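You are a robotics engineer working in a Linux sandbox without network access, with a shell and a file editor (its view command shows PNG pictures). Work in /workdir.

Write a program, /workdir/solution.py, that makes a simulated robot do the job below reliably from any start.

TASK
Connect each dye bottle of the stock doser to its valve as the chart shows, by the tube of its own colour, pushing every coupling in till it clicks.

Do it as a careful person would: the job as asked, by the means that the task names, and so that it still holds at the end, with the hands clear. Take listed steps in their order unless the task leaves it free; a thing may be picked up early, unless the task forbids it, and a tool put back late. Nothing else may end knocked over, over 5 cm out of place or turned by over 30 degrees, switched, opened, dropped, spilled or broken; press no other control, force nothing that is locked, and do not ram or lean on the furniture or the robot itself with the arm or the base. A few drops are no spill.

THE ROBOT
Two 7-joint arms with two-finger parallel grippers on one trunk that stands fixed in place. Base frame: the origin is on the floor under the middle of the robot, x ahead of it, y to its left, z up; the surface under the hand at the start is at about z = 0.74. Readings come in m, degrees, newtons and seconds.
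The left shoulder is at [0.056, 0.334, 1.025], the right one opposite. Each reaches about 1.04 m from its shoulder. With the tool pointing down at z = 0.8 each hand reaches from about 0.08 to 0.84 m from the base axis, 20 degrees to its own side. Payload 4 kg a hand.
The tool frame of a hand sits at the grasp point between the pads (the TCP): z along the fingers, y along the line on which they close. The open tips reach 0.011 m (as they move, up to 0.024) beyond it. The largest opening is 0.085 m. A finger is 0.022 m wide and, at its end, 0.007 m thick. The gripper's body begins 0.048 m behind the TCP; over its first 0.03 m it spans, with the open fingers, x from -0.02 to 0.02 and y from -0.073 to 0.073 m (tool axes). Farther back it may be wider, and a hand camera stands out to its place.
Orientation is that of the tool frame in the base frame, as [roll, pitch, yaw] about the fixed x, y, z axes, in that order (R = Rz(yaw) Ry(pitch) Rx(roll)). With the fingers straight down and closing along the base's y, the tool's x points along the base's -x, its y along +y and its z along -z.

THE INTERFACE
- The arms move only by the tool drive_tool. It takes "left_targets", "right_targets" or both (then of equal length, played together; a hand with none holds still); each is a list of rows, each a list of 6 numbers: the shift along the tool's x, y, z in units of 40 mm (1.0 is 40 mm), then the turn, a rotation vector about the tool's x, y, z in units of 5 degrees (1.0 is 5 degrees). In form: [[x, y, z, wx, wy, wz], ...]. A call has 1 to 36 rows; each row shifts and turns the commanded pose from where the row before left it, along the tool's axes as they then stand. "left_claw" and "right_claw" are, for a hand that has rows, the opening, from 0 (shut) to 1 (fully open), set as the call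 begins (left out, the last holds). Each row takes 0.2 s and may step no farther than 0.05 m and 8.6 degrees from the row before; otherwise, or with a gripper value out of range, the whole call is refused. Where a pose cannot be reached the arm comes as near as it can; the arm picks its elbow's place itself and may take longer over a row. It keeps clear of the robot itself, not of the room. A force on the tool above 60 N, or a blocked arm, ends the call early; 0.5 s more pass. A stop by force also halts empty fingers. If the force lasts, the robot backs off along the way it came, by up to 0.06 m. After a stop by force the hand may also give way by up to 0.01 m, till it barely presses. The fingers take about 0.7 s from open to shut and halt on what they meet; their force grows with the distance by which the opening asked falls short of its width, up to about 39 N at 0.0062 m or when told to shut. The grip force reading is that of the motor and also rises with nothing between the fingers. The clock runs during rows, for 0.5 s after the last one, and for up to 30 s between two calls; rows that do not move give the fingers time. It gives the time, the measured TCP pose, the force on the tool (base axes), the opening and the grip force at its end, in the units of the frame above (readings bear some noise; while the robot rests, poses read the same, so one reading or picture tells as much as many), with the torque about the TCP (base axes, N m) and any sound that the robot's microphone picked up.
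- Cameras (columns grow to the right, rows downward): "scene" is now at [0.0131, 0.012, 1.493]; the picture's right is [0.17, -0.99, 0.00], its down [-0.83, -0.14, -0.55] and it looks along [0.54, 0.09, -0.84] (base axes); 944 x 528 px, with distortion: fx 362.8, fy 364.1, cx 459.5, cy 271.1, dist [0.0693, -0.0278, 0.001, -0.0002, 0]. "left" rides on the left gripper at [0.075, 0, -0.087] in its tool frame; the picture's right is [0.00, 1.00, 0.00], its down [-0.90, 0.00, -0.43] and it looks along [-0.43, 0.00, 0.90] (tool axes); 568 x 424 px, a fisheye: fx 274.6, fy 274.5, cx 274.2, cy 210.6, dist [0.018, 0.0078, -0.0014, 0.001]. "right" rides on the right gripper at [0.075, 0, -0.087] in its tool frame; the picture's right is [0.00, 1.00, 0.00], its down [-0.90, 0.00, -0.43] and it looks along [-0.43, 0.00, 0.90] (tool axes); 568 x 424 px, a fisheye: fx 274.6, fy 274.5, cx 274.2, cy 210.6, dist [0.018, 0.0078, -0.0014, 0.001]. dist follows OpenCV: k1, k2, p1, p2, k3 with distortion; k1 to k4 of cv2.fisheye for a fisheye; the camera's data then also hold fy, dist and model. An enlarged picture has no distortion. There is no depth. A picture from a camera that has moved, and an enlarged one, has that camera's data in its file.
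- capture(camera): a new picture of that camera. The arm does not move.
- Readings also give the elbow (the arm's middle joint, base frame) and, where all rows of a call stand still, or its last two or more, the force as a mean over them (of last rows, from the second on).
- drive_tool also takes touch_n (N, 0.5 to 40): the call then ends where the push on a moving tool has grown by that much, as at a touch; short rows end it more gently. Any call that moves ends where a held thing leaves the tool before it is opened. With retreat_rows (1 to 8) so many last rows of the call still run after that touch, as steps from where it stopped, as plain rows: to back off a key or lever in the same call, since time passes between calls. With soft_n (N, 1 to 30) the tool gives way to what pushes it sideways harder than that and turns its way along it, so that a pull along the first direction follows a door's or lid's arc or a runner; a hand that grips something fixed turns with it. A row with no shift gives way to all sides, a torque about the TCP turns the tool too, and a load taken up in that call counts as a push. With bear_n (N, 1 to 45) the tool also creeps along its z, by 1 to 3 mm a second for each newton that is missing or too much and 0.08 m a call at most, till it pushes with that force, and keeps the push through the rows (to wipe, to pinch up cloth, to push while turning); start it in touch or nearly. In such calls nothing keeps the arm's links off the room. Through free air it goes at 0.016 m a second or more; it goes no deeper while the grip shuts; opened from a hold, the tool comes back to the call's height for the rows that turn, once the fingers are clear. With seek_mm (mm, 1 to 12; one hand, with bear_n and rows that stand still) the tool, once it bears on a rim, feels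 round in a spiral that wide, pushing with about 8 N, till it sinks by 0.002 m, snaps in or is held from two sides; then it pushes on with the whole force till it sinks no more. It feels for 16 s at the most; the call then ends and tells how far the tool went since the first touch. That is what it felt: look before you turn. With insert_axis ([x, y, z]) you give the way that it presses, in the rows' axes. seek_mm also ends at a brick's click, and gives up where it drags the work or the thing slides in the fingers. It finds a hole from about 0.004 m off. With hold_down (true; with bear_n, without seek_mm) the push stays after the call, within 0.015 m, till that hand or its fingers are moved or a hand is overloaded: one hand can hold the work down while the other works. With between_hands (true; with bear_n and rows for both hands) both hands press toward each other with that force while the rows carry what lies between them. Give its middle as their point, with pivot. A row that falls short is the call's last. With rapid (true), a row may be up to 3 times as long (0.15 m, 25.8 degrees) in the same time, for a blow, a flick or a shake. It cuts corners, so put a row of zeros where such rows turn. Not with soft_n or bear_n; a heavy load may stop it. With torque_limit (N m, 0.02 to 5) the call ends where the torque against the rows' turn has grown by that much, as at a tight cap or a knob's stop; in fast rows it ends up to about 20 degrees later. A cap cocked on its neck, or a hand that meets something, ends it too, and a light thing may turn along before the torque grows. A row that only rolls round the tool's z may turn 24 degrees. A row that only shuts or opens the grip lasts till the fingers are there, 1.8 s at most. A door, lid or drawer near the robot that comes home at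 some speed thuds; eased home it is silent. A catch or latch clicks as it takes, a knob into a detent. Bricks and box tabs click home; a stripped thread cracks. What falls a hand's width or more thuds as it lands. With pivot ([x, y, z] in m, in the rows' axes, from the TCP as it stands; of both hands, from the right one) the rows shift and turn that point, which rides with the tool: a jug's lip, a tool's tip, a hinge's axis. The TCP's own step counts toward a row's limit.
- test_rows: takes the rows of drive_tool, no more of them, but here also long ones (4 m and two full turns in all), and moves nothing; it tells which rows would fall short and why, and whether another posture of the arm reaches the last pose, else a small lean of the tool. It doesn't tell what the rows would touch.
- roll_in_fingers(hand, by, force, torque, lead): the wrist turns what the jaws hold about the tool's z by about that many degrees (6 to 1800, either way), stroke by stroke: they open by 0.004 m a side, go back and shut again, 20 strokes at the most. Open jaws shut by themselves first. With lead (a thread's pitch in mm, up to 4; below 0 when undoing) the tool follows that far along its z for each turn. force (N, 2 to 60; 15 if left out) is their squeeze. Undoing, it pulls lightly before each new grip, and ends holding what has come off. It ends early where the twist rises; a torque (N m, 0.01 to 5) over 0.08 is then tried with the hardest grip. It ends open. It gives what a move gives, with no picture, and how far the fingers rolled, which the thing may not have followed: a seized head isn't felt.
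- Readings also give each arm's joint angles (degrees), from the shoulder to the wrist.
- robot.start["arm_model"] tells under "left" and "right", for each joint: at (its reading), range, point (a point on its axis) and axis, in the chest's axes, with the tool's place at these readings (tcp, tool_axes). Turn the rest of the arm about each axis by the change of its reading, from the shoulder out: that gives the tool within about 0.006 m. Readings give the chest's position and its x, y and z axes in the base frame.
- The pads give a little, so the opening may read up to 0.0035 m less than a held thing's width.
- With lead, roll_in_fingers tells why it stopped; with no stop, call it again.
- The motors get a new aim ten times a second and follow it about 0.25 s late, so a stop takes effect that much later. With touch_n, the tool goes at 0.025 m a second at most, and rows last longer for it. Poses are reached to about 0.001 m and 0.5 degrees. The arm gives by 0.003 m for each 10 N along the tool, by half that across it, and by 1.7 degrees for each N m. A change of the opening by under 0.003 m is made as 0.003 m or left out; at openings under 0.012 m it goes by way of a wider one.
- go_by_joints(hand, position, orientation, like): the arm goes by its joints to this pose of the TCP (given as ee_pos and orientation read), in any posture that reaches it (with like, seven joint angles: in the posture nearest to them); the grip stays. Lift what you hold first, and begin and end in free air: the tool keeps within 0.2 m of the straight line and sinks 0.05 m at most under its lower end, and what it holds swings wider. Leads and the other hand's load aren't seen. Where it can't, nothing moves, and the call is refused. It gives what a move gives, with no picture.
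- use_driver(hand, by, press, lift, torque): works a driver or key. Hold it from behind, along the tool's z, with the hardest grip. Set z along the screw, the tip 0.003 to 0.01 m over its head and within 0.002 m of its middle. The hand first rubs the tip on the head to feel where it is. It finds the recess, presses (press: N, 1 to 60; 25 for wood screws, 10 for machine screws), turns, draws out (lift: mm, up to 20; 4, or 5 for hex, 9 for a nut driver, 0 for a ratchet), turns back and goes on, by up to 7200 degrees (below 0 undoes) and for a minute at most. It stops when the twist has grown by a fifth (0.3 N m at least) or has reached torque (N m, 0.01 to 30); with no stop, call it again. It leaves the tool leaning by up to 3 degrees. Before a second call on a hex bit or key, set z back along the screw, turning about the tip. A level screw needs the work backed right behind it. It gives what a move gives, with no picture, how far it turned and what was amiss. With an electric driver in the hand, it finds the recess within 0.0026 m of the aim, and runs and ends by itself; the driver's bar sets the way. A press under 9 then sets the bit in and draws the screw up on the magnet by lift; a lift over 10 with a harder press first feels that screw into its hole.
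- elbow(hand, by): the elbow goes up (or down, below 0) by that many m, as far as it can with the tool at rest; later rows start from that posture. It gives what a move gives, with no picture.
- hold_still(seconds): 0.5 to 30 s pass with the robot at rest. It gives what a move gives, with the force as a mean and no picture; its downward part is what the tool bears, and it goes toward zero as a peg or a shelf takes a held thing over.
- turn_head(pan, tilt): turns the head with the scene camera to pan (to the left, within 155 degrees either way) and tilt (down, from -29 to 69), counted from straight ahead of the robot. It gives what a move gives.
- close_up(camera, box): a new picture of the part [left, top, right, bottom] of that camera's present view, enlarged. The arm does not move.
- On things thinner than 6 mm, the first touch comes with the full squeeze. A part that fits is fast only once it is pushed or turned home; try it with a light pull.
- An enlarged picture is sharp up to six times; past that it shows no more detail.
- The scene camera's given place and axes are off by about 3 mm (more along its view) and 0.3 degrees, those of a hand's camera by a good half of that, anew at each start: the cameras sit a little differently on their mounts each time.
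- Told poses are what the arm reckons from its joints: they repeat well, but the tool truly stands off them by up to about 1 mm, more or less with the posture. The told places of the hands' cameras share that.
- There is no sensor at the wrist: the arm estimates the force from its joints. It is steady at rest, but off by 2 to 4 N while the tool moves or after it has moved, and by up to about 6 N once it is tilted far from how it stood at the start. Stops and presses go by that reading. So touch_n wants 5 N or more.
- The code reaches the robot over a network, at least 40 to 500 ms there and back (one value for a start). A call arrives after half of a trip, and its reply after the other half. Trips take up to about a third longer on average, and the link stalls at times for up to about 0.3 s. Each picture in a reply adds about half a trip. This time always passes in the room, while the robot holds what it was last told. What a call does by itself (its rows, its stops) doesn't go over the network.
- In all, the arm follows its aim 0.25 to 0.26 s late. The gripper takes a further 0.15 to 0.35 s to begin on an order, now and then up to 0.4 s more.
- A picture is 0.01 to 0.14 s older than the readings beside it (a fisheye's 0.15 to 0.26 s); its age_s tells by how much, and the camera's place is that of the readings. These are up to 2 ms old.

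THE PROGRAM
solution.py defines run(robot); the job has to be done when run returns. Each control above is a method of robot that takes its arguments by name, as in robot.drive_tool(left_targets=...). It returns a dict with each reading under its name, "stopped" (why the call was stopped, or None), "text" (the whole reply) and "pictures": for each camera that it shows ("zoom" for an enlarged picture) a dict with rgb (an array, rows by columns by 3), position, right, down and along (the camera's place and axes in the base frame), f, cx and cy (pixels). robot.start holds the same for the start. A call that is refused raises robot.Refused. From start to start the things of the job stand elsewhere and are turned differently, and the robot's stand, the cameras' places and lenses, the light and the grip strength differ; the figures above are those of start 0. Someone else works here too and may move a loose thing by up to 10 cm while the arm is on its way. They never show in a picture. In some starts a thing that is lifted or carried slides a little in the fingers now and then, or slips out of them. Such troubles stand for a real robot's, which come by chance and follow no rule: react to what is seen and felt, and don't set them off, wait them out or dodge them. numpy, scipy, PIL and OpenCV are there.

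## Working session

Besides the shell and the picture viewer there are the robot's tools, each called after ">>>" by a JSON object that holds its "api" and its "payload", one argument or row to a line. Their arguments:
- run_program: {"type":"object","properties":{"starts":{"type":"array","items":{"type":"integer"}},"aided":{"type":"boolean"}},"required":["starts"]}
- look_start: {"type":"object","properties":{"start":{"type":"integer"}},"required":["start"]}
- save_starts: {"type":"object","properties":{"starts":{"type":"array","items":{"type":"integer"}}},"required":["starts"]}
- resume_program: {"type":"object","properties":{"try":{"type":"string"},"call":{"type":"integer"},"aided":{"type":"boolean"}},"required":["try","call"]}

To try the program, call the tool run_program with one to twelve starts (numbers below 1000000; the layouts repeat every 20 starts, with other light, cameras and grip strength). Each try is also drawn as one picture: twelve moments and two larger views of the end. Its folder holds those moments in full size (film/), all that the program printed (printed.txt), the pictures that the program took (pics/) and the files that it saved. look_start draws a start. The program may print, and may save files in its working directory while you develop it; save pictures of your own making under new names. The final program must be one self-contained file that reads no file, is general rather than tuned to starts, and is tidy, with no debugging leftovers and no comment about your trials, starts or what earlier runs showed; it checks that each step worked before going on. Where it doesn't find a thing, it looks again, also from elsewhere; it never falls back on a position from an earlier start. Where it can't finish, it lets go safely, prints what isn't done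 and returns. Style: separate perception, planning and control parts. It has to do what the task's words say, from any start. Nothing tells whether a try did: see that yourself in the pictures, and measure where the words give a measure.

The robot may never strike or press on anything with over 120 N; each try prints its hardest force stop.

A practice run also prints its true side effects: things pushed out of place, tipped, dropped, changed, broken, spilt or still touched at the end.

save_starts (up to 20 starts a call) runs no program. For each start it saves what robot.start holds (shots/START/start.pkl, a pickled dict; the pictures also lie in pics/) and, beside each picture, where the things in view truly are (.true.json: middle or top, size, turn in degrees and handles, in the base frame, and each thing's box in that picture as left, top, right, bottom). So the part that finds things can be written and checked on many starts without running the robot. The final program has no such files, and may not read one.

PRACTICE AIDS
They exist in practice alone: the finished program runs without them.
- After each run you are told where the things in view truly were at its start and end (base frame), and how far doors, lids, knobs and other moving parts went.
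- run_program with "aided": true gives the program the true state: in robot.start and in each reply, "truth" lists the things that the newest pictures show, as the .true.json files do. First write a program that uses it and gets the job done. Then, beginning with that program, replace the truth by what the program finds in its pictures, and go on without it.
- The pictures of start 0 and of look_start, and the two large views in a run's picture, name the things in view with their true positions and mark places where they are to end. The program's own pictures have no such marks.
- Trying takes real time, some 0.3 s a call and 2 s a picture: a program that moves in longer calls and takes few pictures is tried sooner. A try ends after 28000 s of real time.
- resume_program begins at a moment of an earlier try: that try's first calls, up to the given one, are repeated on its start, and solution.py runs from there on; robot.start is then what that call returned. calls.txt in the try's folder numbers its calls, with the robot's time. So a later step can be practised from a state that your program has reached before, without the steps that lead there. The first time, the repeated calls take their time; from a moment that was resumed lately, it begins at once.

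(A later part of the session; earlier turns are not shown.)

```bash
cd /workdir; cat src/c_see.py src/d_see.py
```

```text
@dataclass(frozen=True, eq=False)
class Piece:
    """A straight piece of tube or coupling: its middle, and its heading and dip toward the pin."""
    colour: str
    centre: np.ndarray
    heading: float
    dip: float = 0.0

    def at(self, along, aside=0.0):
        return (self.centre + np.multiply.outer(along, direction(self.heading, self.dip))
                + np.multiply.outer(aside, unit(self.heading + 90)))

    def part(self, along):
        return Piece(self.colour, self.at(along), self.heading, self.dip)

    def local(self, points):
        """How far points lie along its axis and beside it, as seen from above."""
        offset = np.asarray(points)[..., :2] - self.centre[:2]
        return offset @ unit(self.heading)[:2], offset @ unit(self.heading + 90)[:2]


@dataclass(frozen=True, eq=False)
class Coupling(Piece):
    """A coupling, placed by the middle of its body; `score` tells how well it fits the pictures."""
    score: float = 0.0

    @property
    def height(self):
        """How high its lowest point lies above the table."""
        edges = self.at(np.array([BODY_REAR, BODY_FRONT - 0.003, PIN_TIP]))[:, 2]
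        return (edges - (BODY_RADIUS, BODY_RADIUS, PIN_RADIUS)).min() - TABLE_Z

    def covers(self, points, margin):
        """Which points lie, seen from above, on its body or within a margin of it."""
        along, aside = self.local(points)
        return ((along > BODY_REAR - margin) & (along < BODY_FRONT + margin)
                & (np.abs(aside) < BODY_RADIUS + margin))

    def body_beads(self):
        """Its body's skin as the middles of beads that are as thick as a tube."""
        turns = np.radians(np.arange(0.0, 360.0, 30.0))[:, None]
        ring = np.cos(turns) * unit(self.heading + 90) + np.sin(turns) * direction(
            self.heading, self.dip - 90)
        axis = self.at(span(BODY_REAR + TUBE_RADIUS, BODY_FRONT - TUBE_RADIUS, 0.0025))
        return (axis[:, None] + (BODY_RADIUS - TUBE_RADIUS) * ring).reshape(-1, 3)

    def beads(self):
        return np.r_[self.body_beads(), self.at(span(FERRULE_END, PIN_TIP - TUBE_RADIUS, 0.001))]


SURE_FIT = 0.8
FAIR_FIT = 0.63


class TableView:
    """A picture redrawn as seen from straight above, in the plane of the lying couplings' axes.

    `blockers` are sets of points whose hulls hide the table from the camera.
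    """
    LEVEL = TABLE_Z + BODY_RADIUS
    BODY = grid(span(-0.011, 0.014, 0.005), span(-0.0075, 0.0075, 0.00375))
    FLANKS = grid(span(-0.009, 0.009, 0.006), [-0.011, -0.0097, 0.0097, 0.011])
    ENDS = np.r_[grid([0.0195, 0.021], [-0.006, 0.0, 0.006]),
                 grid([-0.0165, -0.018], [-0.007, 0.007]), [(-0.0185, 0.0)] * 2]
    PIN = grid(span(0.023, 0.043, 0.004), [0.0])
    PIN_SIDES = grid(span(0.023, 0.041, 0.003), [-0.003, -0.001, 0.001, 0.003])
    TUBE = grid(span(-0.037, -0.025, 0.004), [-0.001, 0.001])

    def __init__(self, picture, middle, half, step, blockers):
        self.camera = picture.position
        self.step, self.origin = step, np.asarray(middle[:2]) - half
        xs, ys = (np.arange(0, 2 * extent, step) for extent in np.broadcast_to(half, 2))
        self.points = (grid(xs, ys, [self.LEVEL]) + (*self.origin, 0)).reshape(len(xs), len(ys), 3)
        pixels = picture.project(self.points)
        self.rgb = deepened(sample(picture.rgb, pixels))
        white = local_white(self.rgb, int(0.044 / step))
        self.ratio = self.rgb / white
        self.valid = picture.contains(pixels) & ~self._hidden(blockers)
        lit = white.max(-1) > 0.3 * np.median(white.max(-1)[self.valid])
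        self.dyes = {colour: share * (self.valid & lit)
                     for colour, share in dye_maps(self.ratio).items()}
        self.tint = np.clip(sum(self.dyes.values()), 0, 1)
        grey = self.blurred(self.ratio.mean(-1), 0.0005)
        self.slopes = np.dstack([cv2.Sobel(grey, cv2.CV_32F, *way) / (8000 * step)
                                 for way in ((0, 1), (1, 0))])

    def _hidden(self, blockers):
        hidden = np.zeros(self.rgb.shape[:2], np.uint8)
        for points in blockers:
            lowered = np.minimum(points, (np.inf, np.inf, self.camera[2] - 0.02))
            outline = self.cells(self.flat(lowered))
            cv2.fillConvexPoly(hidden, cv2.convexHull(np.int32(outline)), 1)
        return cv2.dilate(hidden, np.ones((int(0.008 / self.step) | 1,) * 2, np.uint8)) > 0

    def blurred(self, image, radius):
        return cv2.GaussianBlur(image, (0, 0), radius / self.step)

    def flat(self, points):
        """Where the camera's rays through these points pass the view's plane."""
        rays = points - self.camera
        return self.camera + rays * (self.LEVEL - self.camera[2]) / rays[..., 2:]

    def cells(self, points):
        return ((np.asarray(points)[..., :2] - self.origin) / self.step)[..., ::-1]

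    def warp(self, corner, step):
        """The affine map to the view's cells from those of a level grid with this corner."""
        first, second = self.cells(self.flat(np.array([corner, corner + (step, step, 0)])))
        return np.c_[np.diag(second - first), first]

    def read(self, image, points):
        return sample(np.asarray(image, np.float32), self.cells(points))

    def fit(self, colour, poses):
        """How well poses (x, y, z, heading, dip) fit a coupling of this colour."""
        centre, left, reach = poses[:, :3], unit(poses[:, 3] + 90), 0.01
        middle = self.cells(self.flat(centre))
        frame = np.float32(np.stack([(self.cells(self.flat(centre + reach * way)) - middle) / reach
                                     for way in (direction(poses[:, 3], poses[:, 4]), left)]
                                    + [middle], 1))

        def values(image, model):
            return sample(image, np.float32(np.c_[model, np.ones(len(model))]) @ frame)

        dye = self.dyes[colour]
        sideways = values(self.slopes, self.PIN_SIDES) @ np.float32(left[:, :2, None])
        streaks = np.abs(np.median(sideways.reshape(len(poses), -1, 4), 1)).mean(1)
        return (values(dye, self.BODY).mean(1) - 0.45 * values(dye, self.FLANKS).mean(1)
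                - 0.45 * values(dye, self.ENDS).mean(1) + 0.3 * values(dye, self.TUBE).mean(1)
                - 0.2 * values(self.tint, self.PIN).mean(1) + 0.25 * np.minimum(streaks / 0.08, 1))

    def couplings(self, colour, count, least):
        """Up to `count` couplings of a colour, taken to lie flat on the table, best first."""
        stride = max(1, round(0.002 / self.step))
        filled = self.blurred(self.dyes[colour], 0.004)[::stride, ::stride].ravel()
        order = np.argsort(-filled)[:min(1500, (filled > 0.6).sum())]
        if not len(order) or not count:
            return []
        places = self.points[::stride, ::stride].reshape(-1, 3)[order]
        turns = grid(np.arange(-180.0, 180.0, 10.0), [0.0])
        poses = np.c_[np.repeat(places, len(turns), 0), np.tile(turns, (len(places), 1))]
        values, found = self.fit(colour, poses), []
        while len(found) < count and values.max() > least - 0.2:
            first = np.argmax(values)
            pose, value = climb(partial(self.fit, colour), poses[first], (0.001, 0.001, 0, 3, 0), 3)
            coupling = Coupling(colour, pose[:3], wrap(pose[3]), 0.0, value)
            values[first] = values[coupling.covers(poses, 0.006)] = 0
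            if value > least:
                found.append(coupling)
        return found

    def trace(self, coupling):
        """Points 5 mm apart along the tube that leaves a coupling, as far as it can be followed."""
        dye = self.blurred(self.dyes[coupling.colour], 0.0012)
        others = np.float32(self.tint - self.dyes[coupling.colour] > 0.5)
        bends, strides = grid(span(-36, 36, 3), span(-24, 24, 12)).T, span(0.004, 0.02, 0.004)
        point = self.flat(coupling.at(FERRULE_END - 0.005))
        heading, path, seen, doubt = coupling.heading + 180, [point], 1, 0.0
        while len(path) * 0.005 < TUBE_LENGTH - 0.01 and doubt < 6:
            ways = heading + bends[0][:, None] + bends[1][:, None] * (strides - 0.004) / 0.016
            probes = point + np.cumsum(0.004 * unit(ways), 1)
            fit = (self.read(dye, probes) + 0.3 * self.read(others, probes)).mean(1)
            heading += bends[0][np.argmax(fit - 0.003 * np.abs(bends[0])
                                          - 0.002 * np.abs(bends[1]))]
            point = point + 0.005 * unit(heading)
            path.append(point)
            doubt += 1 - 0.5 * self.read(others, point)
            if self.read(dye, point) > 0.3:
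                seen, doubt = len(path), 0.0
        return np.array(path[:seen])

    def tubes(self, couplings):
        """The mask of the tubes, without these couplings' bodies and the shadows beside things."""
        tinted = sum(self.dyes[colour] for colour in COLOURS if colour != "black") > 0.5
        smooth = self.blurred(self.ratio, 0.0007)
        dark = (self.dyes["black"] > 0.9) & (smooth[..., 2] > 1.01 * smooth[..., 0])
        dark &= ~ndimage.binary_dilation(tinted, iterations=round(0.002 / self.step))
        mask = ndimage.binary_opening(tinted | dark, np.ones((round(0.002 / self.step),) * 2))
        for coupling in couplings:
            mask &= ~coupling.covers(self.points, 0.004)
        return mask

    def room(self, taken):
        """How far each cell lies from those that are taken."""
        return np.float32(ndimage.distance_transform_edt(~taken) * self.step)


class CloseView:
    """A patch of the table, seen from several sides, so that heights can be told.

    `sinks` tell how far below the table's level the level couplings appear, here and in earlier
    views; `sink` is their middle, leaving some room for those that lie on a tube.
    """
    HALF, STEP = 0.07, 0.001
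    HEIGHTS = TABLE_Z + span(-0.0035, 0.0645, 0.002)

    def __init__(self, views, middle, earlier_sinks):
        self.views, self.middle = views, middle
        found = [coupling for colour in COLOURS for coupling in self._couplings(colour)]
        sinks = [TableView.LEVEL - each.centre[2] for each in found if abs(each.dip) <= 4]
        self.sinks = [*earlier_sinks, *(sink for sink in sinks if abs(sink) < 0.012)]
        self.sink = np.percentile(self.sinks or 0.0, 60)
        self.couplings = [self._settled(coupling) for coupling in found]
        self.tubes = self._tubes()

    def _fit(self, colour, poses):
        return np.mean([view.fit(colour, poses) for view in self.views], 0)

    def _raised(self, guess, camera):
        """A coupling moved along a camera's ray to where all the views agree best."""
        fit = partial(self._fit, guess.colour)
        ray = (camera - guess.centre) / (camera[2] - guess.centre[2])
        options = grid(span(-0.02, 0.05, 0.002), guess.heading + span(-9, 9, 3), span(-30, 30, 10))
        poses = np.c_[guess.centre + options[:, :1] * ray, options[:, 1:]]
        pose, value = climb(fit, poses[np.argmax(fit(poses))], (0.0006, 0.0006, 0.0012, 1.5, 4), 3)
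        return Coupling(guess.colour, pose[:3], wrap(pose[3]), pose[4], value)

    def _settled(self, coupling):
        """A coupling that nearly lies on the table, set down on it."""
        level = replace(coupling, dip=coupling.dip if abs(coupling.dip) > 4 else 0.0)
        if not -0.007 < level.height + self.sink < 0.003:
            return coupling
        start = (*(level.centre - level.height * UP), level.heading, level.dip)
        pose, _ = climb(partial(self._fit, level.colour), start, (0.0005, 0.0005, 0, 1, 0), 2)
        return replace(level, centre=pose[:3], heading=wrap(pose[3]))

    def _couplings(self, colour):
        found = []
        for view in self.views:
            for guess in view.couplings(colour, 2, FAIR_FIT):
                if any(other.covers(guess.centre + other.centre - view.flat(other.centre), -0.003)
                       and abs(wrap(other.heading - guess.heading)) < 15 for other in found):
                    continue
                found.append(self._raised(guess, view.camera))
        best = []
        for find in sorted(found, key=lambda item: -item.score):
            if find.score > 0.75 and not any(other.covers(find.centre, 0.005) for other in best):
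                best.append(find)
        return best[:2]

    def _ridges(self, view):
        """For each colour: a view's tube middles, where it may miss tubes, and miss low ones."""
        blind = np.zeros((len(COLOURS), *view.valid.shape), np.uint8)
        for coupling in self.couplings:
            outline = cv2.convexHull(np.int32(view.cells(view.flat(coupling.body_beads()))))
            for colour in (coupling.colour, "black"):
                cv2.polylines(blind[COLOURS.index(colour)], [outline], True, 1,
                              round(0.007 / view.step))
            cv2.fillConvexPoly(blind[COLOURS.index(coupling.colour)], outline, 1)
        blind = np.dstack(blind | ~view.valid)
        ridges = view.blurred(np.dstack([view.dyes[colour] for colour in COLOURS]) * (1 - blind),
                              0.002)
        crossed = ramp(ridges.sum(-1, keepdims=True) - ridges, 0.1, 0.4)
        return [ridges] + [np.maximum(ridges, 0.4 * np.maximum(crossed, unseen))
                           for unseen in (blind, blind.max(-1, keepdims=True))]

    def _tubes(self):
        """For each colour, points on its tubes' middle lines that the views agree on."""
        count = round(2 * self.HALF / self.STEP)
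        corners = np.c_[np.tile(self.middle[:2] - self.HALF, (len(self.HEIGHTS), 1)), self.HEIGHTS]
        warps = {view: [view.warp(corner, self.STEP) for corner in corners] for view in self.views}

        def spread(view, image):
            return np.array([cv2.warpAffine(image, warp, (count, count),
                                            flags=cv2.INTER_LINEAR | cv2.WARP_INVERSE_MAP)
                             for warp in warps[view]])

        def best_on_ray(view):
            return spread(view, np.max([cv2.warpAffine(layer, warp, view.valid.shape[::-1])
                                        for layer, warp in zip(agreed, warps[view])], 0))

        shown, possible, if_low = np.swapaxes([[spread(view, image) for image in self._ridges(view)]
                                               for view in self.views], 0, 1)
        low = self.HEIGHTS < TABLE_Z + 2 * BODY_RADIUS
        possible[:, low] = if_low[:, low]
        agreed = possible.mean(0) * ((shown > 0.42).sum(0) >= 2) * (possible.min(0) > 0.3)
        peaks = ((agreed > 0) & (agreed > 0.97 * ndimage.maximum_filter(agreed, (11, 3, 3, 1)))
                 & (np.sum([agreed > 0.95 * best_on_ray(view) for view in self.views], 0) >= 2))
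        layer, row, column, colour = np.nonzero(peaks)
        points = corners[layer] + self.STEP * np.c_[row, column, 0 * row]
        points[points[:, 2] < TABLE_Z + 0.0035, 2] = TABLE_Z + TUBE_RADIUS
        return {name: points[(colour == index) & (layer > 0)] for index, name in enumerate(COLOURS)}

    def coupling_like(self, seen):
        """The coupling that was seen from afar, or None."""
        same = [found for found in self.couplings if found.colour == seen.colour
                and level_distance(found.centre, seen.centre) < 0.03
                and abs(wrap(found.heading - seen.heading)) < 35]
        return min(same, key=lambda found: level_distance(found.centre, seen.centre), default=None)

    def pieces_like(self, seen, reach):
        """Straight pieces of tube within reach of a piece that run the same way."""
        cloud, pieces = self.tubes[seen.colour], []
        for point in cloud[level_distance(cloud, seen.centre) < reach]:
            around = cloud[np.linalg.norm(cloud - point, axis=1) < 0.012]
            centre = around.mean(0)
            if len(around) < 12 or any(np.linalg.norm(centre - piece.centre) < 0.007
                                       for piece in pieces):
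                continue
            _, spread, (way, *_) = np.linalg.svd(around - centre, full_matrices=False)
            way *= np.sign(way @ unit(seen.heading))
            if spread[1] < 0.35 * spread[0] and way @ unit(seen.heading) > 0.75:
                pieces.append(Piece(seen.colour, centre, heading_of(way),
                                    -np.degrees(np.arcsin(way[2]))))
        return pieces

    def beads(self, piece, own):
        """All that lies round a piece, but for its own line of tube and its `own` coupling."""
        parts = [*self.tubes.items(),
                 *((other.colour, other.beads()) for other in self.couplings if other is not own)]
        way, beads = direction(piece.heading, piece.dip), []
        for colour, points in parts:
            offset = points - piece.centre
            along = offset @ way
            apart = np.linalg.norm((offset - np.outer(along, way)) * (1, 1, 0.6), axis=1)
            beads.append(points[(colour != piece.colour) | (apart > 0.004 + 0.1 * np.abs(along))])
        beads = np.concatenate(beads)
        return beads[level_distance(beads, piece.centre) < 0.045]


@dataclass(frozen=True)
class Scene:
    """What lies on the table: loose couplings, plugged ones by slot, and the tubes from each."""
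    view: TableView
    loose: list
    plugged: dict
    traces: dict

    def ends(self, colour):
        return [end for end in self.traces if end.colour == colour]

    def partner(self, piece):
        return next((end for end in self.ends(piece.colour) if end is not piece), None)


@dataclass(frozen=True)
class Table:
    """The part of the table that is known to be there: a rectangle along the base's axes."""
    low: np.ndarray
    high: np.ndarray

    def depth(self, points):
        """How far inside it points lie; below 0 outside."""
        level = np.asarray(points)[..., :2]
        return np.minimum(level - self.low, self.high - level).min(-1)


def known_table(scene, doser):
    """The table under the doser and the loose couplings, and some way to the doser's right."""
    points = np.concatenate([coupling.at(np.array([0.0, 0.015])) for coupling in scene.loose]
                            + [doser.corners(box) for box in DOSER_BOXES[:4]]
                            + [doser.world([(VALVE_SLOTS[-1] - 0.2, 0.1, 0.0)])])[:, :2]
    return Table(points.min(0), points.max(0))


def doser_blockers(doser, plugged):
    return [doser.corners(box) for box in (*DOSER_BOXES, *map(plug_box, plugged))]


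def table_view(picture, doser, plugged, hands, table):
    """The table before the doser, as far as the doser and the hands don't hide it."""
    view = TableView(picture, doser.world((-0.04, 0.2, 0)), np.array([0.32, 0.47]), 0.001,
                     hands + doser_blockers(doser, plugged))
    if table:
        near = table.depth(view.points) > -0.09
        view.dyes = {colour: share * near for colour, share in view.dyes.items()}
    return view


def read_scene(views, doser, dyes):
    """The scene with these dyes in the sockets; each colour comes from the view that shows most.

    Once all three cameras have looked, a coupling that is partly covered counts too.
    """
    plugged = {slot: Coupling(dye, doser.socket(slot, BODY_FRONT), doser.heading)
               for slot, dye in dyes.items()}
    traces, least = {}, SURE_FIT if len(views) < 3 else FAIR_FIT
    for colour in COLOURS:
        finds = {view: view.couplings(colour, 2 - list(dyes.values()).count(colour), least)
                 for view in views}
        best = max(finds, key=lambda view: sum(min(end.score, SURE_FIT) for end in finds[view]))
        traces.update({end: best.trace(end) for end in finds[best]})
    loose = list(traces)
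    traces.update({end: views[0].trace(end) for end in plugged.values()})
    return Scene(views[0], loose, plugged, traces)


def greyness(rgb, colour):
    """A measure that is high on bare metal and low on a dye."""
    light = np.log(rgb + 12)
    return light.min(-1) - (colour != "black") * light.max(-1)


def find_plug(picture, doser, colour, centres):
    """At which of these middles (in the doser's frame) a coupling's ferrule shows best."""
    image = greyness(deepened(picture.rgb), colour)

    def grey(points):
        return sample(image, picture.project(doser.world(centres[:, None] + points))).mean(1)

    def top(radius, low, high):
        return grey(grid(span(-0.5, 0.5, 0.25) * radius, -span(low, high, 0.0005), [0.9 * radius]))

    dyed = (top(TUBE_RADIUS, FERRULE_END - 0.004, FERRULE_END - 0.001),
            grey(grid([-0.002, 0.0, 0.002], [-BODY_REAR], span(0.005, 0.008, 0.001))),
            top(BODY_RADIUS, BODY_REAR + 0.002, BODY_REAR + 0.02))
    return centres[np.argmax(top(FERRULE_RADIUS, FERRULE_END, BODY_REAR) - np.mean(dyed, 0))]


def read_seats(picture, doser, plugged):
    """For each slot: where its coupling is, and how far that stands out of the row of all."""
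    def row(places, asides, outs):
        left, out, _ = np.transpose([
            find_plug(picture, doser, colour, place + grid(asides, outs, [SOCKET_HEIGHT]))
            for colour, place in zip(plugged.values(), places)])
        return (np.c_[slots + np.median(left - slots), np.polyval(siegelslopes(out, left), slots),
                      0 * slots], out)

    slots = np.array(list(plugged))
    seats, _ = row(grid(slots, [BODY_FRONT], [0.0]), span(-0.015, 0.015, 0.001),
                   span(-0.03, 0.015, 0.001))
    seats, out = row(seats, (-0.0007, 0.0, 0.0007), span(-0.003, 0.028, 0.00025))
    centres = doser.world(np.c_[seats[:, 0], out, 0 * out + SOCKET_HEIGHT])
    return zip(plugged, centres, out - seats[:, 1])


def camera_aside(picture, pose):
    """How far beside its told place a hand camera stands, from the symmetry of the fingers."""
    step = 0.0002
    across, along = span(-0.045, 0.045, step), span(-0.004, FINGER_TIP, step)
    patch = picture.colours(pose.world(grid([PAD_HALF_WIDTH], across, along)))
    patch = np.log(patch.max(-1) + 10).reshape(len(across), -1)
    slope = np.clip(ndimage.gaussian_filter(patch, 1.5, order=(1, 0)), -0.05, 0.05)
    middle, reach = len(across) // 2, int(0.038 / step)
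    shifts = np.arange(-30, 31)
    windows = [slope[middle + shift - reach:middle + shift + reach + 1] for shift in shifts]
    return -step * shifts[np.argmin([(window * window[::-1]).sum() for window in windows])]


def read_hold(picture, pose, hold, colour):
    """How far a held coupling lies ahead of where it is thought to be, and how far its pin dips.

    Three edges cross its middle line: tube to ferrule, ferrule to body, and body to pin.
    The play of the camera's mount shows as a small shift with an opposite dip; that is taken off.
    The dip is rather told too large, since a pin goes in more easily from above than from below.
    """
    edges = np.array([(-0.022, TUBE_RADIUS), (-0.014, FERRULE_RADIUS), (0.0132, 0.0075)])
    level = Rotation.from_euler("y", -hold.lean, degrees=True).as_matrix() * (-1, 1, -1)

    def points(along, aside, up):
        return pose.world(hold.offset + np.stack([along, aside, up], -1) @ level)

    line = picture.project(points(*grid(span(-0.045, 0.045, 0.0001), span(-0.0012, 0.0012, 0.0004),
                                        [0.005]).T)).reshape(-1, 7, 2)
    grey = greyness(sample(deepened(picture.rgb), line).mean(1), colour)
    slope = ndimage.gaussian_filter1d(grey, 4, order=1) * 10
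    ahead, dip = grid(span(-0.012, 0.012, 0.0002), np.radians(span(-24, 24, 1))).T[..., None]
    along = ahead + edges[:, 0] * np.cos(dip) + edges[:, 1] * np.sin(dip)
    up = edges[:, 1] * np.cos(dip) - edges[:, 0] * np.sin(dip)
    steps = np.interp(picture.project(points(along, 0 * up, up))[..., 1], line[:, 3, 1], slope)
    best = np.argmax(np.tanh(steps * (1, -1, 1) / 0.6).sum(1))
    ahead, dip = ahead[best, 0], np.degrees(dip[best, 0])
    play = np.clip(ahead, -0.004, 0.004)
    return ahead - 0.75 * play, np.clip(0.85 * (dip + 500 * play) + 1.2, -9, 9)
```

```bash
cd /workdir; cat src/f_ctl.py
```

```text
# ----------------------------------------------------------------------------------------------
# Control
# ----------------------------------------------------------------------------------------------

class Arms:
    """Moves the hands along poses, and keeps the latest readings."""

    def __init__(self, robot):
        self.robot, self.reading = robot, robot.start
        self.headings = dict.fromkeys(SIDES, 0.0)
        self.reach = {hand: Reach(robot.start, hand) for hand in SIDES}
        self.free_force, self.clicked = np.zeros(3), False

    def note(self, reading):
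        self.reading = reading
        self.clicked |= any(sound in reading["text"] for sound in ("snap", "click"))
        return reading

    def axes(self, hand):
        return Rotation.from_euler("xyz", self.reading[f"{hand}_orientation"],
                                   degrees=True).as_matrix()

    def pose(self, hand):
        axes, last = self.axes(hand), self.headings[hand]
        heading = last + wrap(heading_of(axes[:, 1]) - 90 - last)
        lean, roll = np.degrees(np.arcsin([axes[:, 2] @ unit(heading), axes[2, 1]]))
        return Pose(np.array(self.reading[f"{hand}_ee_pos"], float), heading, lean, roll)

    def width(self, hand):
        return self.reading[f"{hand}_width"]

    def holds(self, hand):
        return self.reading[f"{hand}_grip_force"] > 8 and self.width(hand) > 0.002

    def tare(self, hand):
        """Count the hand's load, and listen for a click, from here on."""
        self.free_force, self.clicked = np.array(self.reading[f"{hand}_contact_force"]), False

    def load(self, hand):
        return self.reading[f"{hand}_contact_force"] - self.free_force

    def _rows(self, hand, path, most_turn=8.0):
        position, axes, rows = self.pose(hand).position, self.axes(hand), []
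        for pose in path:
            turn = Rotation.from_matrix(axes.T @ pose.axes).as_rotvec(degrees=True)
            parts = int(np.linalg.norm(turn) / most_turn) + 1
            rows.append(np.r_[(pose.position - position) @ axes / 0.04, turn / parts / 5].tolist())
            rows += [[0.0, 0.0, 0.0, *rows[-1][3:]]] * (parts - 1)
            position, axes = pose.position, pose.axes
        return rows

    def drive(self, hand, rows, opening=None, **options):
        if opening is not None:
            options[f"{hand}_claw"] = float(opening / FULL_OPENING)
        return self.note(self.robot.drive_tool(**{f"{hand}_targets": rows}, **options))

    def rest(self):
        self.note(self.robot.hold_still(seconds=0.5))

    def reaches(self, hand, poses):
        if not self.reach[hand].allows(poses):
            return False
        rows = self._rows(hand, sweep([self.pose(hand), *poses], 0.25, 45.0), 180.0)
        return "every row is in reach" in self.robot.test_rows(**{f"{hand}_targets": rows})["text"]

    def go(self, hand, *poses, step=0.035, turn=6.5, opening=None, **options):
        """Move through the poses until something stops the hand; gives the last reply."""
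        path = sweep([self.pose(hand), *poses], step, turn)
        for first in range(0, len(path), 24):
            part = path[first:first + 24]
            reply = self.drive(hand, self._rows(hand, part)[:36], opening, **options)
            self.headings[hand] = (self.headings[hand] + part[-1].heading) / 2
            self.headings[hand] = self.pose(hand).heading
            if reply["stopped"] or np.linalg.norm(self.pose(hand).position
                                                  - part[-1].position) > 0.012:
                break
        return reply

    def move(self, hand, *poses, **options):
        """Move through the poses in free air, and check that the hand arrived."""
        for path in (poses, poses[-1:]):
            stopped = self.go(hand, *path, **options)["stopped"]
            if stopped:
                raise Trouble(f"the {hand} arm was stopped: {stopped}")
            now = self.pose(hand)
            if (np.linalg.norm(now.position - poses[-1].position) < 0.002
                    and abs(now.heading - poses[-1].heading) < 1.0):
                return
        if np.linalg.norm(now.position - poses[-1].position) > 0.008:
            raise Trouble(f"the {hand} hand did not reach its goal")

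    def grip(self, hand, opening):
        self.drive(hand, [[0.0] * 6] * 2, opening)

    def nudge(self, hand, shift, turn, pivot):
        """Shift the commanded pose by one short row, and turn it about a point of the tool."""
        row = np.array([shift / 0.04, turn / 5]) @ self.axes(hand)
        return self.drive(hand, [row.ravel().tolist()], pivot=[float(value) for value in pivot])

    def feel_for_hole(self, hand, way):
        self.drive(hand, [[0.0] * 6], bear_n=10, seek_mm=6,
                   insert_axis=(way @ self.axes(hand)).tolist())

    def bear_down(self, hand, force):
        """Press down on what the hand touches, and keep pressing while the other hand works."""
        self.drive(hand, [[0.0] * 6] * 6, bear_n=force, hold_down=True,
                   insert_axis=(-UP @ self.axes(hand)).tolist())

    def settle(self, hand):
        """Bring a hand that is high in free air to its waiting place, with the elbow out."""
        goal = parking(hand)
        orientation = Rotation.from_matrix(goal.axes).as_euler("xyz", degrees=True)
        self.note(self.robot.go_by_joints(hand=hand, position=goal.position.tolist(),
                                          orientation=orientation.tolist(), like=PARKED_JOINTS))
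        self.headings[hand] = goal.heading

    def park(self, hand, **options):
        """Lift a hand and take it to its waiting place; False if something stops it."""
        pose, goal = self.pose(hand), parking(hand)
        raised = pose.raised_to(max(pose.position[2], HOVER_Z))
        back = unit(heading_of(goal.position - raised.position))
        if self.go(hand, raised, raised.moved(0.04 * back + 0.06 * UP), goal, **options)["stopped"]:
            return False
        if (np.abs(np.subtract(self.reading[f"{hand}_joint angles"], PARKED_JOINTS)).max() > 60
                or level_distance(self.pose(hand).position, goal.position) > 0.02):
            self.settle(hand)
        return True


class Eyes:
    """Takes pictures, and corrects the cameras' told places."""

    def __init__(self, robot, arms):
        self.robot, self.arms = robot, arms
        self.offsets = {camera: np.zeros(3) for camera in ("scene", *SIDES)}
        self.standoffs = dict.fromkeys(self.offsets, 0.0)
        self.sinks = {hand: [] for hand in SIDES}
        self.overview = None

    def _picture(self, camera, data):
        axes = np.eye(3) if camera == "scene" else self.arms.axes(camera)
        return Picture(data, axes @ self.offsets[camera])

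    def look(self, camera):
        self.arms.rest()
        picture = self._picture(camera, self.robot.capture(camera=camera)["pictures"][camera])
        picture.position -= self.standoffs[camera] * picture.axes[:, 2]
        return picture

    def close_view(self, hand, views, middle):
        """Join a hand camera's views, and correct its place along its view by what they show."""
        close = CloseView(views, middle, self.sinks[hand])
        self.standoffs[hand] += close.sink
        self.sinks[hand] = [sink - close.sink for sink in close.sinks]
        return close

    def zoom(self, camera, box):
        reply = self.robot.close_up(camera=camera, box=box)
        return self._picture(camera, reply["pictures"]["zoom"])

    def turn_head(self, pan, tilt):
        self.arms.note(self.robot.turn_head(pan=pan, tilt=tilt))
        self.overview = self.look("scene")

    def zoom_scene(self, points):
        return self.zoom("scene", self.overview.box(points))

    def zoom_fingers(self, hand, box=(194, 200, 354, 360)):
        """A picture along the fingers, by which the hand's camera is also centred anew."""
        self.arms.rest()
        picture, pose = self.zoom(hand, list(box)), self.arms.pose(hand)
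        aside = camera_aside(picture, pose)
        self.offsets[hand][1] += aside
        picture.position += aside * pose.axes[:, 1]
        return picture
```

```bash
cd /workdir; cat src/g_job.py
```

```text
class Job:
    """Plugs in one coupling after another, and looks the table over before each."""
    ROUNDS = 48
    SNAG_FORCE = 14
    PUSH_FORCE = 28
    HARD_PUSH_FORCE = 35
    HOLDING_FORCE = 25
    ROCKS = ((1.5, 0), (1.5, 1.2), (1.5, -1.2), (3, 0), (0, 1.5), (0, -1.5),
             (-1.5, 0), (3, 1.5), (3, -1.5), (4.5, 0), (-3, 0), (0, 0))

    def __init__(self, robot):
        self.arms = Arms(robot)
        self.eyes = Eyes(robot, self.arms)
        self.troubles = Trouble, robot.Refused
        self.doser = self.table = self.scene = self.held = None
        self.links, self.plugged, self.unseated = {}, {}, {}
        self.setbacks, self.misses, self.failed_grasps = Counter(), Counter(), []

    def run(self):
        for hand in SIDES:
            self.arms.settle(hand)
        self.find_doser()
        self.measure_doser()
        self.survey()
        for _ in range(self.ROUNDS):
            if not self.missing() or not self.work():
                return
            self.survey()

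    def missing(self):
        """What is still to be plugged in."""
        if not self.links:
            return ["all tubes"]
        return [f"the {colour} tube at its {end}" for colour, slots in self.links.items()
                for end, slot in zip(("bottle", "valve"), slots)
                if slot not in self.plugged or slot in self.unseated]

    # Looking

    def find_doser(self):
        """Find the doser with the head camera, and read which sockets belong together."""
        for pan, tilt in ((-4, 54), (-25, 48), (20, 48), (0, 38), (-50, 50), (45, 50)):
            self.eyes.turn_head(pan, tilt)
            for guess in guess_dosers(self.eyes.overview)[:3]:
                picture = self.eyes.zoom_scene(guess.world(
                    [(left, *rest) for left in (-0.27, 0.27) for rest in ((0, 0), (-0.26, 0.26))]))
                doser, count = fit_doser([picture], guess, SLOTS, 0.012)
                if count < 4:
                    continue
                slots, chart = read_sockets(picture, doser), read_chart(picture, doser)
                links = {colour: (slots.get(colour), slots.get(chart.get(colour)))
                         for colour in COLOURS}
                if {slot for pair in links.values() for slot in pair} == set(SLOTS):
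                    self.doser, self.links = doser, links
                    return
        raise Trouble("the doser and its chart were not found")

    def measure_doser(self):
        """Look at the sockets from close by, and line the head camera up with the hands."""
        pictures = []
        for hand, slots in (("left", BOTTLE_SLOTS), ("right", VALVE_SLOTS)):
            middle, heading = np.mean(slots), self.doser.heading
            self.arms.move(hand, Pose(self.doser.world((middle, 0.13, 0.16)), heading),
                           opening=USUAL_OPENING)
            pictures.append(self.eyes.zoom_fingers(hand, (164, 170, 384, 330)))
            self.arms.park(hand)
        doser, count = fit_doser(pictures, self.doser, SLOTS, 0.016)
        if count >= 2:
            self.eyes.offsets["scene"] += (doser.x - self.doser.x, doser.y - self.doser.y, 0)
            self.doser = doser

    def table_picture(self, doser):
        return self.eyes.zoom_scene(doser.world(
            [(0.33, 0, 0.06), (-0.42, 0, 0.06), (0.33, 0.38, 0), (-0.42, 0.34, 0)]))

    def doser_guesses(self):
        yield self.doser
        yield from guess_dosers(self.eyes.look("scene"))[:2]

    def follow_doser(self):
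        """A picture of the table, by whose open sockets a doser that has shifted is placed anew."""
        free = [slot for slot in SLOTS if slot not in self.plugged]
        for guess in self.doser_guesses():
            picture = self.table_picture(guess)
            doser, count = fit_doser([picture], guess, free, 0.018)
            if count >= min(len(free), 2):
                if any(level_distance(doser.socket(slot), self.doser.socket(slot)) > 0.004
                       for slot in free):
                    self.doser = doser
                return picture
        return self.table_picture(self.doser)

    def table_view(self, picture):
        hands = [self.arms.pose(hand).world(FINGERS) for hand in SIDES]
        return table_view(picture, self.doser, self.plugged, hands, self.table)

    def check_plugs(self, picture):
        """Note the couplings that a tube's pull has drawn out of their sockets, or part way out."""
        for slot in list(self.plugged):
            if find_hole(picture, self.doser, slot, 0.003) is not None:
                del self.plugged[slot]
                self.unseated.pop(slot, None)
        if len(self.plugged) == len(SLOTS):
            for slot, centre, proud in read_seats(picture, self.doser, self.plugged):
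                if proud > 0.003:
                    self.unseated[slot] = centre
                elif proud < 0.0017:
                    self.unseated.pop(slot, None)

    def survey(self):
        """Look the table over with the head camera, and with the hands' where an end is missing."""
        picture = self.follow_doser()
        self.check_plugs(picture)
        views = [self.table_view(picture)]
        self.scene = read_scene(views, self.doser, self.plugged)
        for hand in SIDES:
            if len(self.scene.traces) == len(SLOTS):
                break
            self.arms.go(hand, lookout(hand, self.doser), opening=USUAL_OPENING)
            views.append(self.table_view(self.eyes.look(hand)))
            self.arms.park(hand)
            self.scene = read_scene(views, self.doser, self.plugged)
        if self.table is None:
            self.table = known_table(self.scene, self.doser)

    def look_closely(self, hand, piece, poses):
        """The surroundings of a piece, seen from three sides with a hand's camera."""
        views = []
        if poses[0].position[1] * SIDES[hand] < poses[-1].position[1] * SIDES[hand]:
            poses = poses[::-1]
        self.arms.go(hand, poses[0].moved(0.04 * UP), opening=USUAL_OPENING)
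        for pose in poses:
            self.arms.move(hand, pose)
            picture = self.eyes.look(hand)
            blockers = [self.arms.pose(hand).world(FINGERS), *doser_blockers(self.doser, ())]
            views.append(TableView(picture, piece.centre, 0.115, 0.0006, blockers))
        return self.eyes.close_view(hand, views, piece.centre)

    # Deciding

    def work(self):
        """Do the best step that a hand can get at; False if there is none."""
        for slot in self.unseated:
            if self.setbacks[slot] < 4:
                self.setbacks[slot] += 1
                self.press_home(slot)
                return True
        for step in next_steps(self.scene, self.doser, self.table, self.links, self.setbacks):
            choice = self.choose_hand(step)
            if choice is None:
                continue
            try:
                self.do(step, *choice)
            except self.troubles:
                self.setbacks[step.key] += 1.1
                self.let_go(choice[0])
            self.setbacks[step.key] += 0.4 if isinstance(step.piece, Coupling) else 2.0
            self.withdraw(choice[0])
            return True
        return False

    def choose_hand(self, step):
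        """A hand and the poses to look at a piece from, and whether it gets to the slot too."""
        doser, piece = self.doser, step.piece
        for hand, heading, direct in hand_choices(step, self.scene, self.misses):
            path = [USUAL_HOLD.pose_for(piece.centre, heading + 5 * np.sign(heading))]
            if direct:
                path += [socket_pose(doser, step.slot, USUAL_HOLD, VIEW_GAP).raised_to(CARRY_Z),
                         socket_pose(doser, step.slot, USUAL_HOLD, SEATED_GAP - 0.02)]
            for poses in view_poses(doser, self.arms.reach[hand], piece, heading):
                if self.arms.reaches(hand, poses + path):
                    return hand, poses, direct
        return None

    def choose_grasp(self, hand, step, grasps):
        """The best grasp that keeps off the doser; a crowded one only after setbacks."""
        height, setbacks, refusals = self.arms.pose(hand).position[2], self.setbacks[step.key], 0
        for grasp in grasps:
            if refusals > 5 or grasp.cost > 3.3 + min(setbacks, 4):
                break
            path = grasp.path(height)
            if clear_of(self.doser, self.plugged, path) and self.arms.reach[hand].allows(path):
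                if self.arms.reaches(hand, path):
                    return grasp
                refusals += 1
        self.misses[step.key, hand] += refusals > 0
        raise Trouble(f"there is no room for the fingers at the {step.piece.colour} tube's end")

    def do(self, step, hand, poses, direct):
        """Pick a piece up, and plug it in or lay it where that will go better."""
        doser, seen, heading = self.doser, step.piece, poses[0].heading
        close, coupling = self.look_closely(hand, seen, poses), None
        if isinstance(seen, Coupling):
            coupling = close.coupling_like(seen)
            if coupling is None:
                raise Trouble(f"the {seen.colour} coupling is not where it was seen")
            handles = coupling_handles(coupling, close)
        else:
            handles = tube_handles(close.pieces_like(seen, 0.03))
        grasp = self.choose_grasp(
            hand, step, ranked_grasps(close, handles, heading, self.failed_grasps, coupling))
        self.pick(hand, grasp)
        hold = hold_at(self.arms.pose(hand), coupling or grasp.handle.piece)
        self.held = step, hold
        if step.haul is not None:
            path = [grasp.pose.raised_to(CARRY_Z), replace(grasp.pose, position=step.haul)]
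            if self.arms.reaches(hand, path):
                self.arms.go(hand, *path, touch_n=self.SNAG_FORCE)
        if not step.slot:
            self.lay_down(hand, step.goal, [grasp.pose.heading])
        elif not direct:
            side = np.sign(heading - doser.heading)
            self.lay_down(hand, (coupling.centre + doser.socket(step.slot, 0.15)) / 2,
                          [doser.heading + side * turn for turn in (20, 45)])
        elif grasp.handle.radius == BODY_RADIUS and pluggable(hold, 0.001):
            self.plug_in(hand, step, hold)
        else:
            self.lay_down(hand, coupling.centre, [grasp.pose.heading])

    # Acting

    def pick(self, hand, grasp):
        """Shut the fingers on a grasp's handle."""
        arms, piece = self.arms, grasp.handle.piece
        above, ready, pose = grasp.path(arms.pose(hand).position[2])
        self.failed_grasps.append(piece.centre)
        arms.move(hand, above, ready, opening=grasp.opening)
        arms.move(hand, pose.backed_off(0.02))
        arms.go(hand, pose, step=0.003, touch_n=7)
        if arms.pose(hand).local(piece.centre)[2] > FINGER_TIP + 0.0005:
            raise Trouble(f"the fingers landed on something beside the {piece.colour} tube's end")
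        arms.grip(hand, 0.0)
        if not -0.0035 < arms.width(hand) - 2 * grasp.handle.radius < 0.0012:
            raise Trouble(f"the fingers did not shut cleanly on the {piece.colour} tube's end")
        self.failed_grasps.pop()

    def carry(self, hand, goal):
        path = carry_path(self.doser, self.plugged, self.arms.pose(hand), goal)
        if path is None:
            raise Trouble("there is no clear way past the doser")
        width = self.arms.width(hand)
        self.arms.move(hand, *path, step=0.03, turn=5.0, touch_n=self.SNAG_FORCE)
        if self.arms.width(hand) < width - 0.003:
            raise Trouble("the held end slipped out of the fingers")

    def lay_down(self, hand, near, headings):
        """Lay the held piece on a free part of the table near a point, and let go."""
        arms, refused = self.arms, []
        step, hold = self.held
        for place in resting_places(step, self.scene, self.doser, self.table, near, headings):
            if any(level_distance(place.centre, other) < 0.03 for other in refused):
                continue
            pose = hold.pose_for(place.centre, place.heading)
            path = carry_path(self.doser, self.plugged, arms.pose(hand), pose)
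            if path and arms.reaches(hand, path):
                self.carry(hand, pose.moved(0.012 * UP))
                arms.go(hand, pose, step=0.003, touch_n=7)
                self.release(hand)
                return
            refused.append(place.centre)
        raise Trouble(f"there is no place to lay the {step.piece.colour} tube's end")

    def release(self, hand):
        self.arms.grip(hand, self.arms.width(hand) + 0.01)
        self.held = None

    def let_go(self, hand):
        """After a mishap, put down what the hand holds: on a free place, or else right below."""
        arms = self.arms
        if self.held and arms.holds(hand):
            piece, pose = self.held[0].piece, arms.pose(hand)
            try:
                self.lay_down(hand, (piece.centre + pose.position) / 2, [pose.heading])
                return
            except self.troubles:
                arms.go(hand, arms.pose(hand).raised_to(TABLE_Z + FINGER_TIP + 0.003),
                        step=0.003, touch_n=7)
        self.release(hand)

    def withdraw(self, hand):
        """Take the empty hand away, opening it wide; if a tube hangs on it, go back and turn."""
        arms = self.arms
        low = opening_pose(self.doser, arms.pose(hand))
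        high = low.raised_to(max(low.position[2], HOVER_Z))
        arms.go(hand, low, touch_n=self.SNAG_FORCE)
        for turn in (-50, 50, -100, 0):
            if arms.park(hand, opening=FULL_OPENING, touch_n=self.SNAG_FORCE):
                return
            arms.go(hand, high, low, touch_n=2 * self.SNAG_FORCE)
            arms.go(hand, replace(high, heading=high.heading + turn), touch_n=self.SNAG_FORCE)
        raise Trouble(f"a tube hangs on the {hand} hand")

    def check_hold(self, hand, hold, colour):
        """A picture along the fingers, and the hold as it shows it."""
        picture = self.eyes.zoom_fingers(hand)
        return picture, hold.corrected(*read_hold(picture, self.arms.pose(hand), hold, colour))

    def plug_in(self, hand, step, hold):
        """Carry the held coupling to its socket, push it home and let go."""
        arms, colour, slot = self.arms, step.piece.colour, step.slot
        self.carry(hand, socket_pose(self.doser, slot, hold, VIEW_GAP))
        picture, hold = self.check_hold(hand, hold, colour)
        self.held = step, hold
        if not pluggable(hold, 0.003):
            raise Trouble(f"the {colour} coupling slid in the fingers")
        doser, _ = fit_doser([picture], self.doser, [slot], 0.008)
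        arms.move(hand, *hop(arms.pose(hand), socket_pose(doser, slot, hold, AIM_GAP)), step=0.009)
        arms.tare(hand)
        if self.enter(hand, doser, slot, hold):
            self.push_home(hand, hold, self.PUSH_FORCE)
        self.leave_in(hand, slot)
        self.release(hand)

    def enter(self, hand, doser, slot, hold):
        """Put the pin into its socket, feeling for the hole if it meets the rim."""
        arms = self.arms
        arms.go(hand, socket_pose(doser, slot, hold, ENTERED_GAP), step=0.002, touch_n=10)
        if gap_at(doser, arms.pose(hand), hold) > ENTERED_GAP + 0.003:
            arms.feel_for_hole(hand, unit(doser.heading))
        return gap_at(doser, arms.pose(hand), hold) < ENTERED_GAP + 0.007

    def push_home(self, hand, hold, most_force):
        """Push along the pin till it clicks, or will go no farther.

        So that the pin doesn't jam, the hand gives way to sideways forces and leans against the
        wrist's give.  Where the pin sticks, the hand rocks it about its tip as the push grows.
        """
        arms, (left, out, _) = self.arms, self.doser.axes
        rocks, rock = [yaw * UP - lean * left for lean, yaw in self.ROCKS], np.zeros(3)
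        force, push, tilt = np.zeros(3), 0.0, np.zeros(3)
        deepest = min(SEATED_GAP - 0.01, gap_at(self.doser, arms.pose(hand), hold) - 0.015)
        for _ in range(45):
            limit, before = most_force - len(rocks), rock
            if push > limit:
                rock = rocks.pop(0)
            shift = (0.0002 * (force - (force @ out) * out) - 0.002 * (push < limit + 4) * out
                     + np.cross(np.radians(rock - before), 0.035 * out))
            turn = rock - 0.05 * push * left - tilt
            reply = arms.nudge(hand, shift, turn, hold.offset)
            force, tilt = arms.load(hand), tilt + turn
            push = max(force @ out, 0.0)
            if (arms.clicked or reply["stopped"] or (push > most_force and not rocks)
                    or gap_at(self.doser, arms.pose(hand), hold) < deepest):
                break
        arms.nudge(hand, 0.0004 * push * out - np.cross(np.radians(rock), 0.035 * out), -tilt,
                   hold.offset)

    def comes_out(self, hand, hold):
        """Draw an unclicked coupling back with a light pull; False if it sticks in its socket."""
        pose = self.arms.pose(hand)
        back = (VIEW_GAP - gap_at(self.doser, pose, hold)) * self.doser.axes[1]
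        return not self.arms.go(hand, pose.moved(back), step=0.001, touch_n=10)["stopped"]

    def leave_in(self, hand, slot):
        """Note that the held coupling is in its socket, or else draw it back for a new try."""
        arms, (step, hold) = self.arms, self.held
        self.unseated.pop(slot, None)
        self.plugged.pop(slot, None)
        clicked = arms.clicked
        if not clicked and self.comes_out(hand, hold):
            raise Trouble(f"the {step.piece.colour} coupling did not go home")
        self.plugged[slot], self.held = step.piece.colour, None
        if not clicked:
            self.unseated[slot] = arms.pose(hand).world(hold.offset)

    def hold_doser(self, hand, slot):
        """Keep the doser from sliding, if the hand gets to a place for that."""
        arms = self.arms
        for pose in holding_poses(self.doser, self.plugged, slot):
            if arms.reaches(hand, [pose.backed_off(0.12), pose]):
                arms.move(hand, pose.backed_off(0.12), opening=0.0)
                arms.move(hand, pose.backed_off(0.02), touch_n=self.SNAG_FORCE)
                arms.go(hand, pose, step=0.003, touch_n=7)
                arms.bear_down(hand, self.HOLDING_FORCE)
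                return

    def press_home(self, slot):
        """Take an unseated coupling anew, and push while the other hand holds the doser."""
        arms, pose = self.arms, REAR_HOLD.pose_for(self.unseated[slot], self.doser.heading)
        hand, helper = ("left", "right") if slot > 0 else ("right", "left")
        end = self.scene.plugged[slot]
        try:
            arms.move(hand, pose.backed_off(0.12), opening=2 * BODY_RADIUS + 0.012)
            arms.move(hand, pose.backed_off(0.025), touch_n=self.SNAG_FORCE)
            arms.tare(hand)
            arms.move(hand, pose, step=0.003, touch_n=10)
            self.hold_doser(helper, slot)
            arms.grip(hand, 0.0)
            if abs(arms.width(hand) - 2 * BODY_RADIUS) < 0.003:
                self.held = Step(end, end.centre, (), self.scene.partner(end)), REAR_HOLD
                self.push_home(hand, REAR_HOLD, self.HARD_PUSH_FORCE)
                self.leave_in(hand, slot)
        except self.troubles:
            self.setbacks[slot] += 0.5
        arms.go(helper, arms.pose(helper).backed_off(0.1))
        arms.park(helper)
        self.let_go(hand)
        self.withdraw(hand)


def run(robot):
    job = Job(robot)
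    try:
        job.run()
    except job.troubles as trouble:
        print(f"Stopped: {trouble}.")
    missing = job.missing()
    print(f"Not done: {', '.join(missing)}." if missing else "All four tubes are connected.")
```

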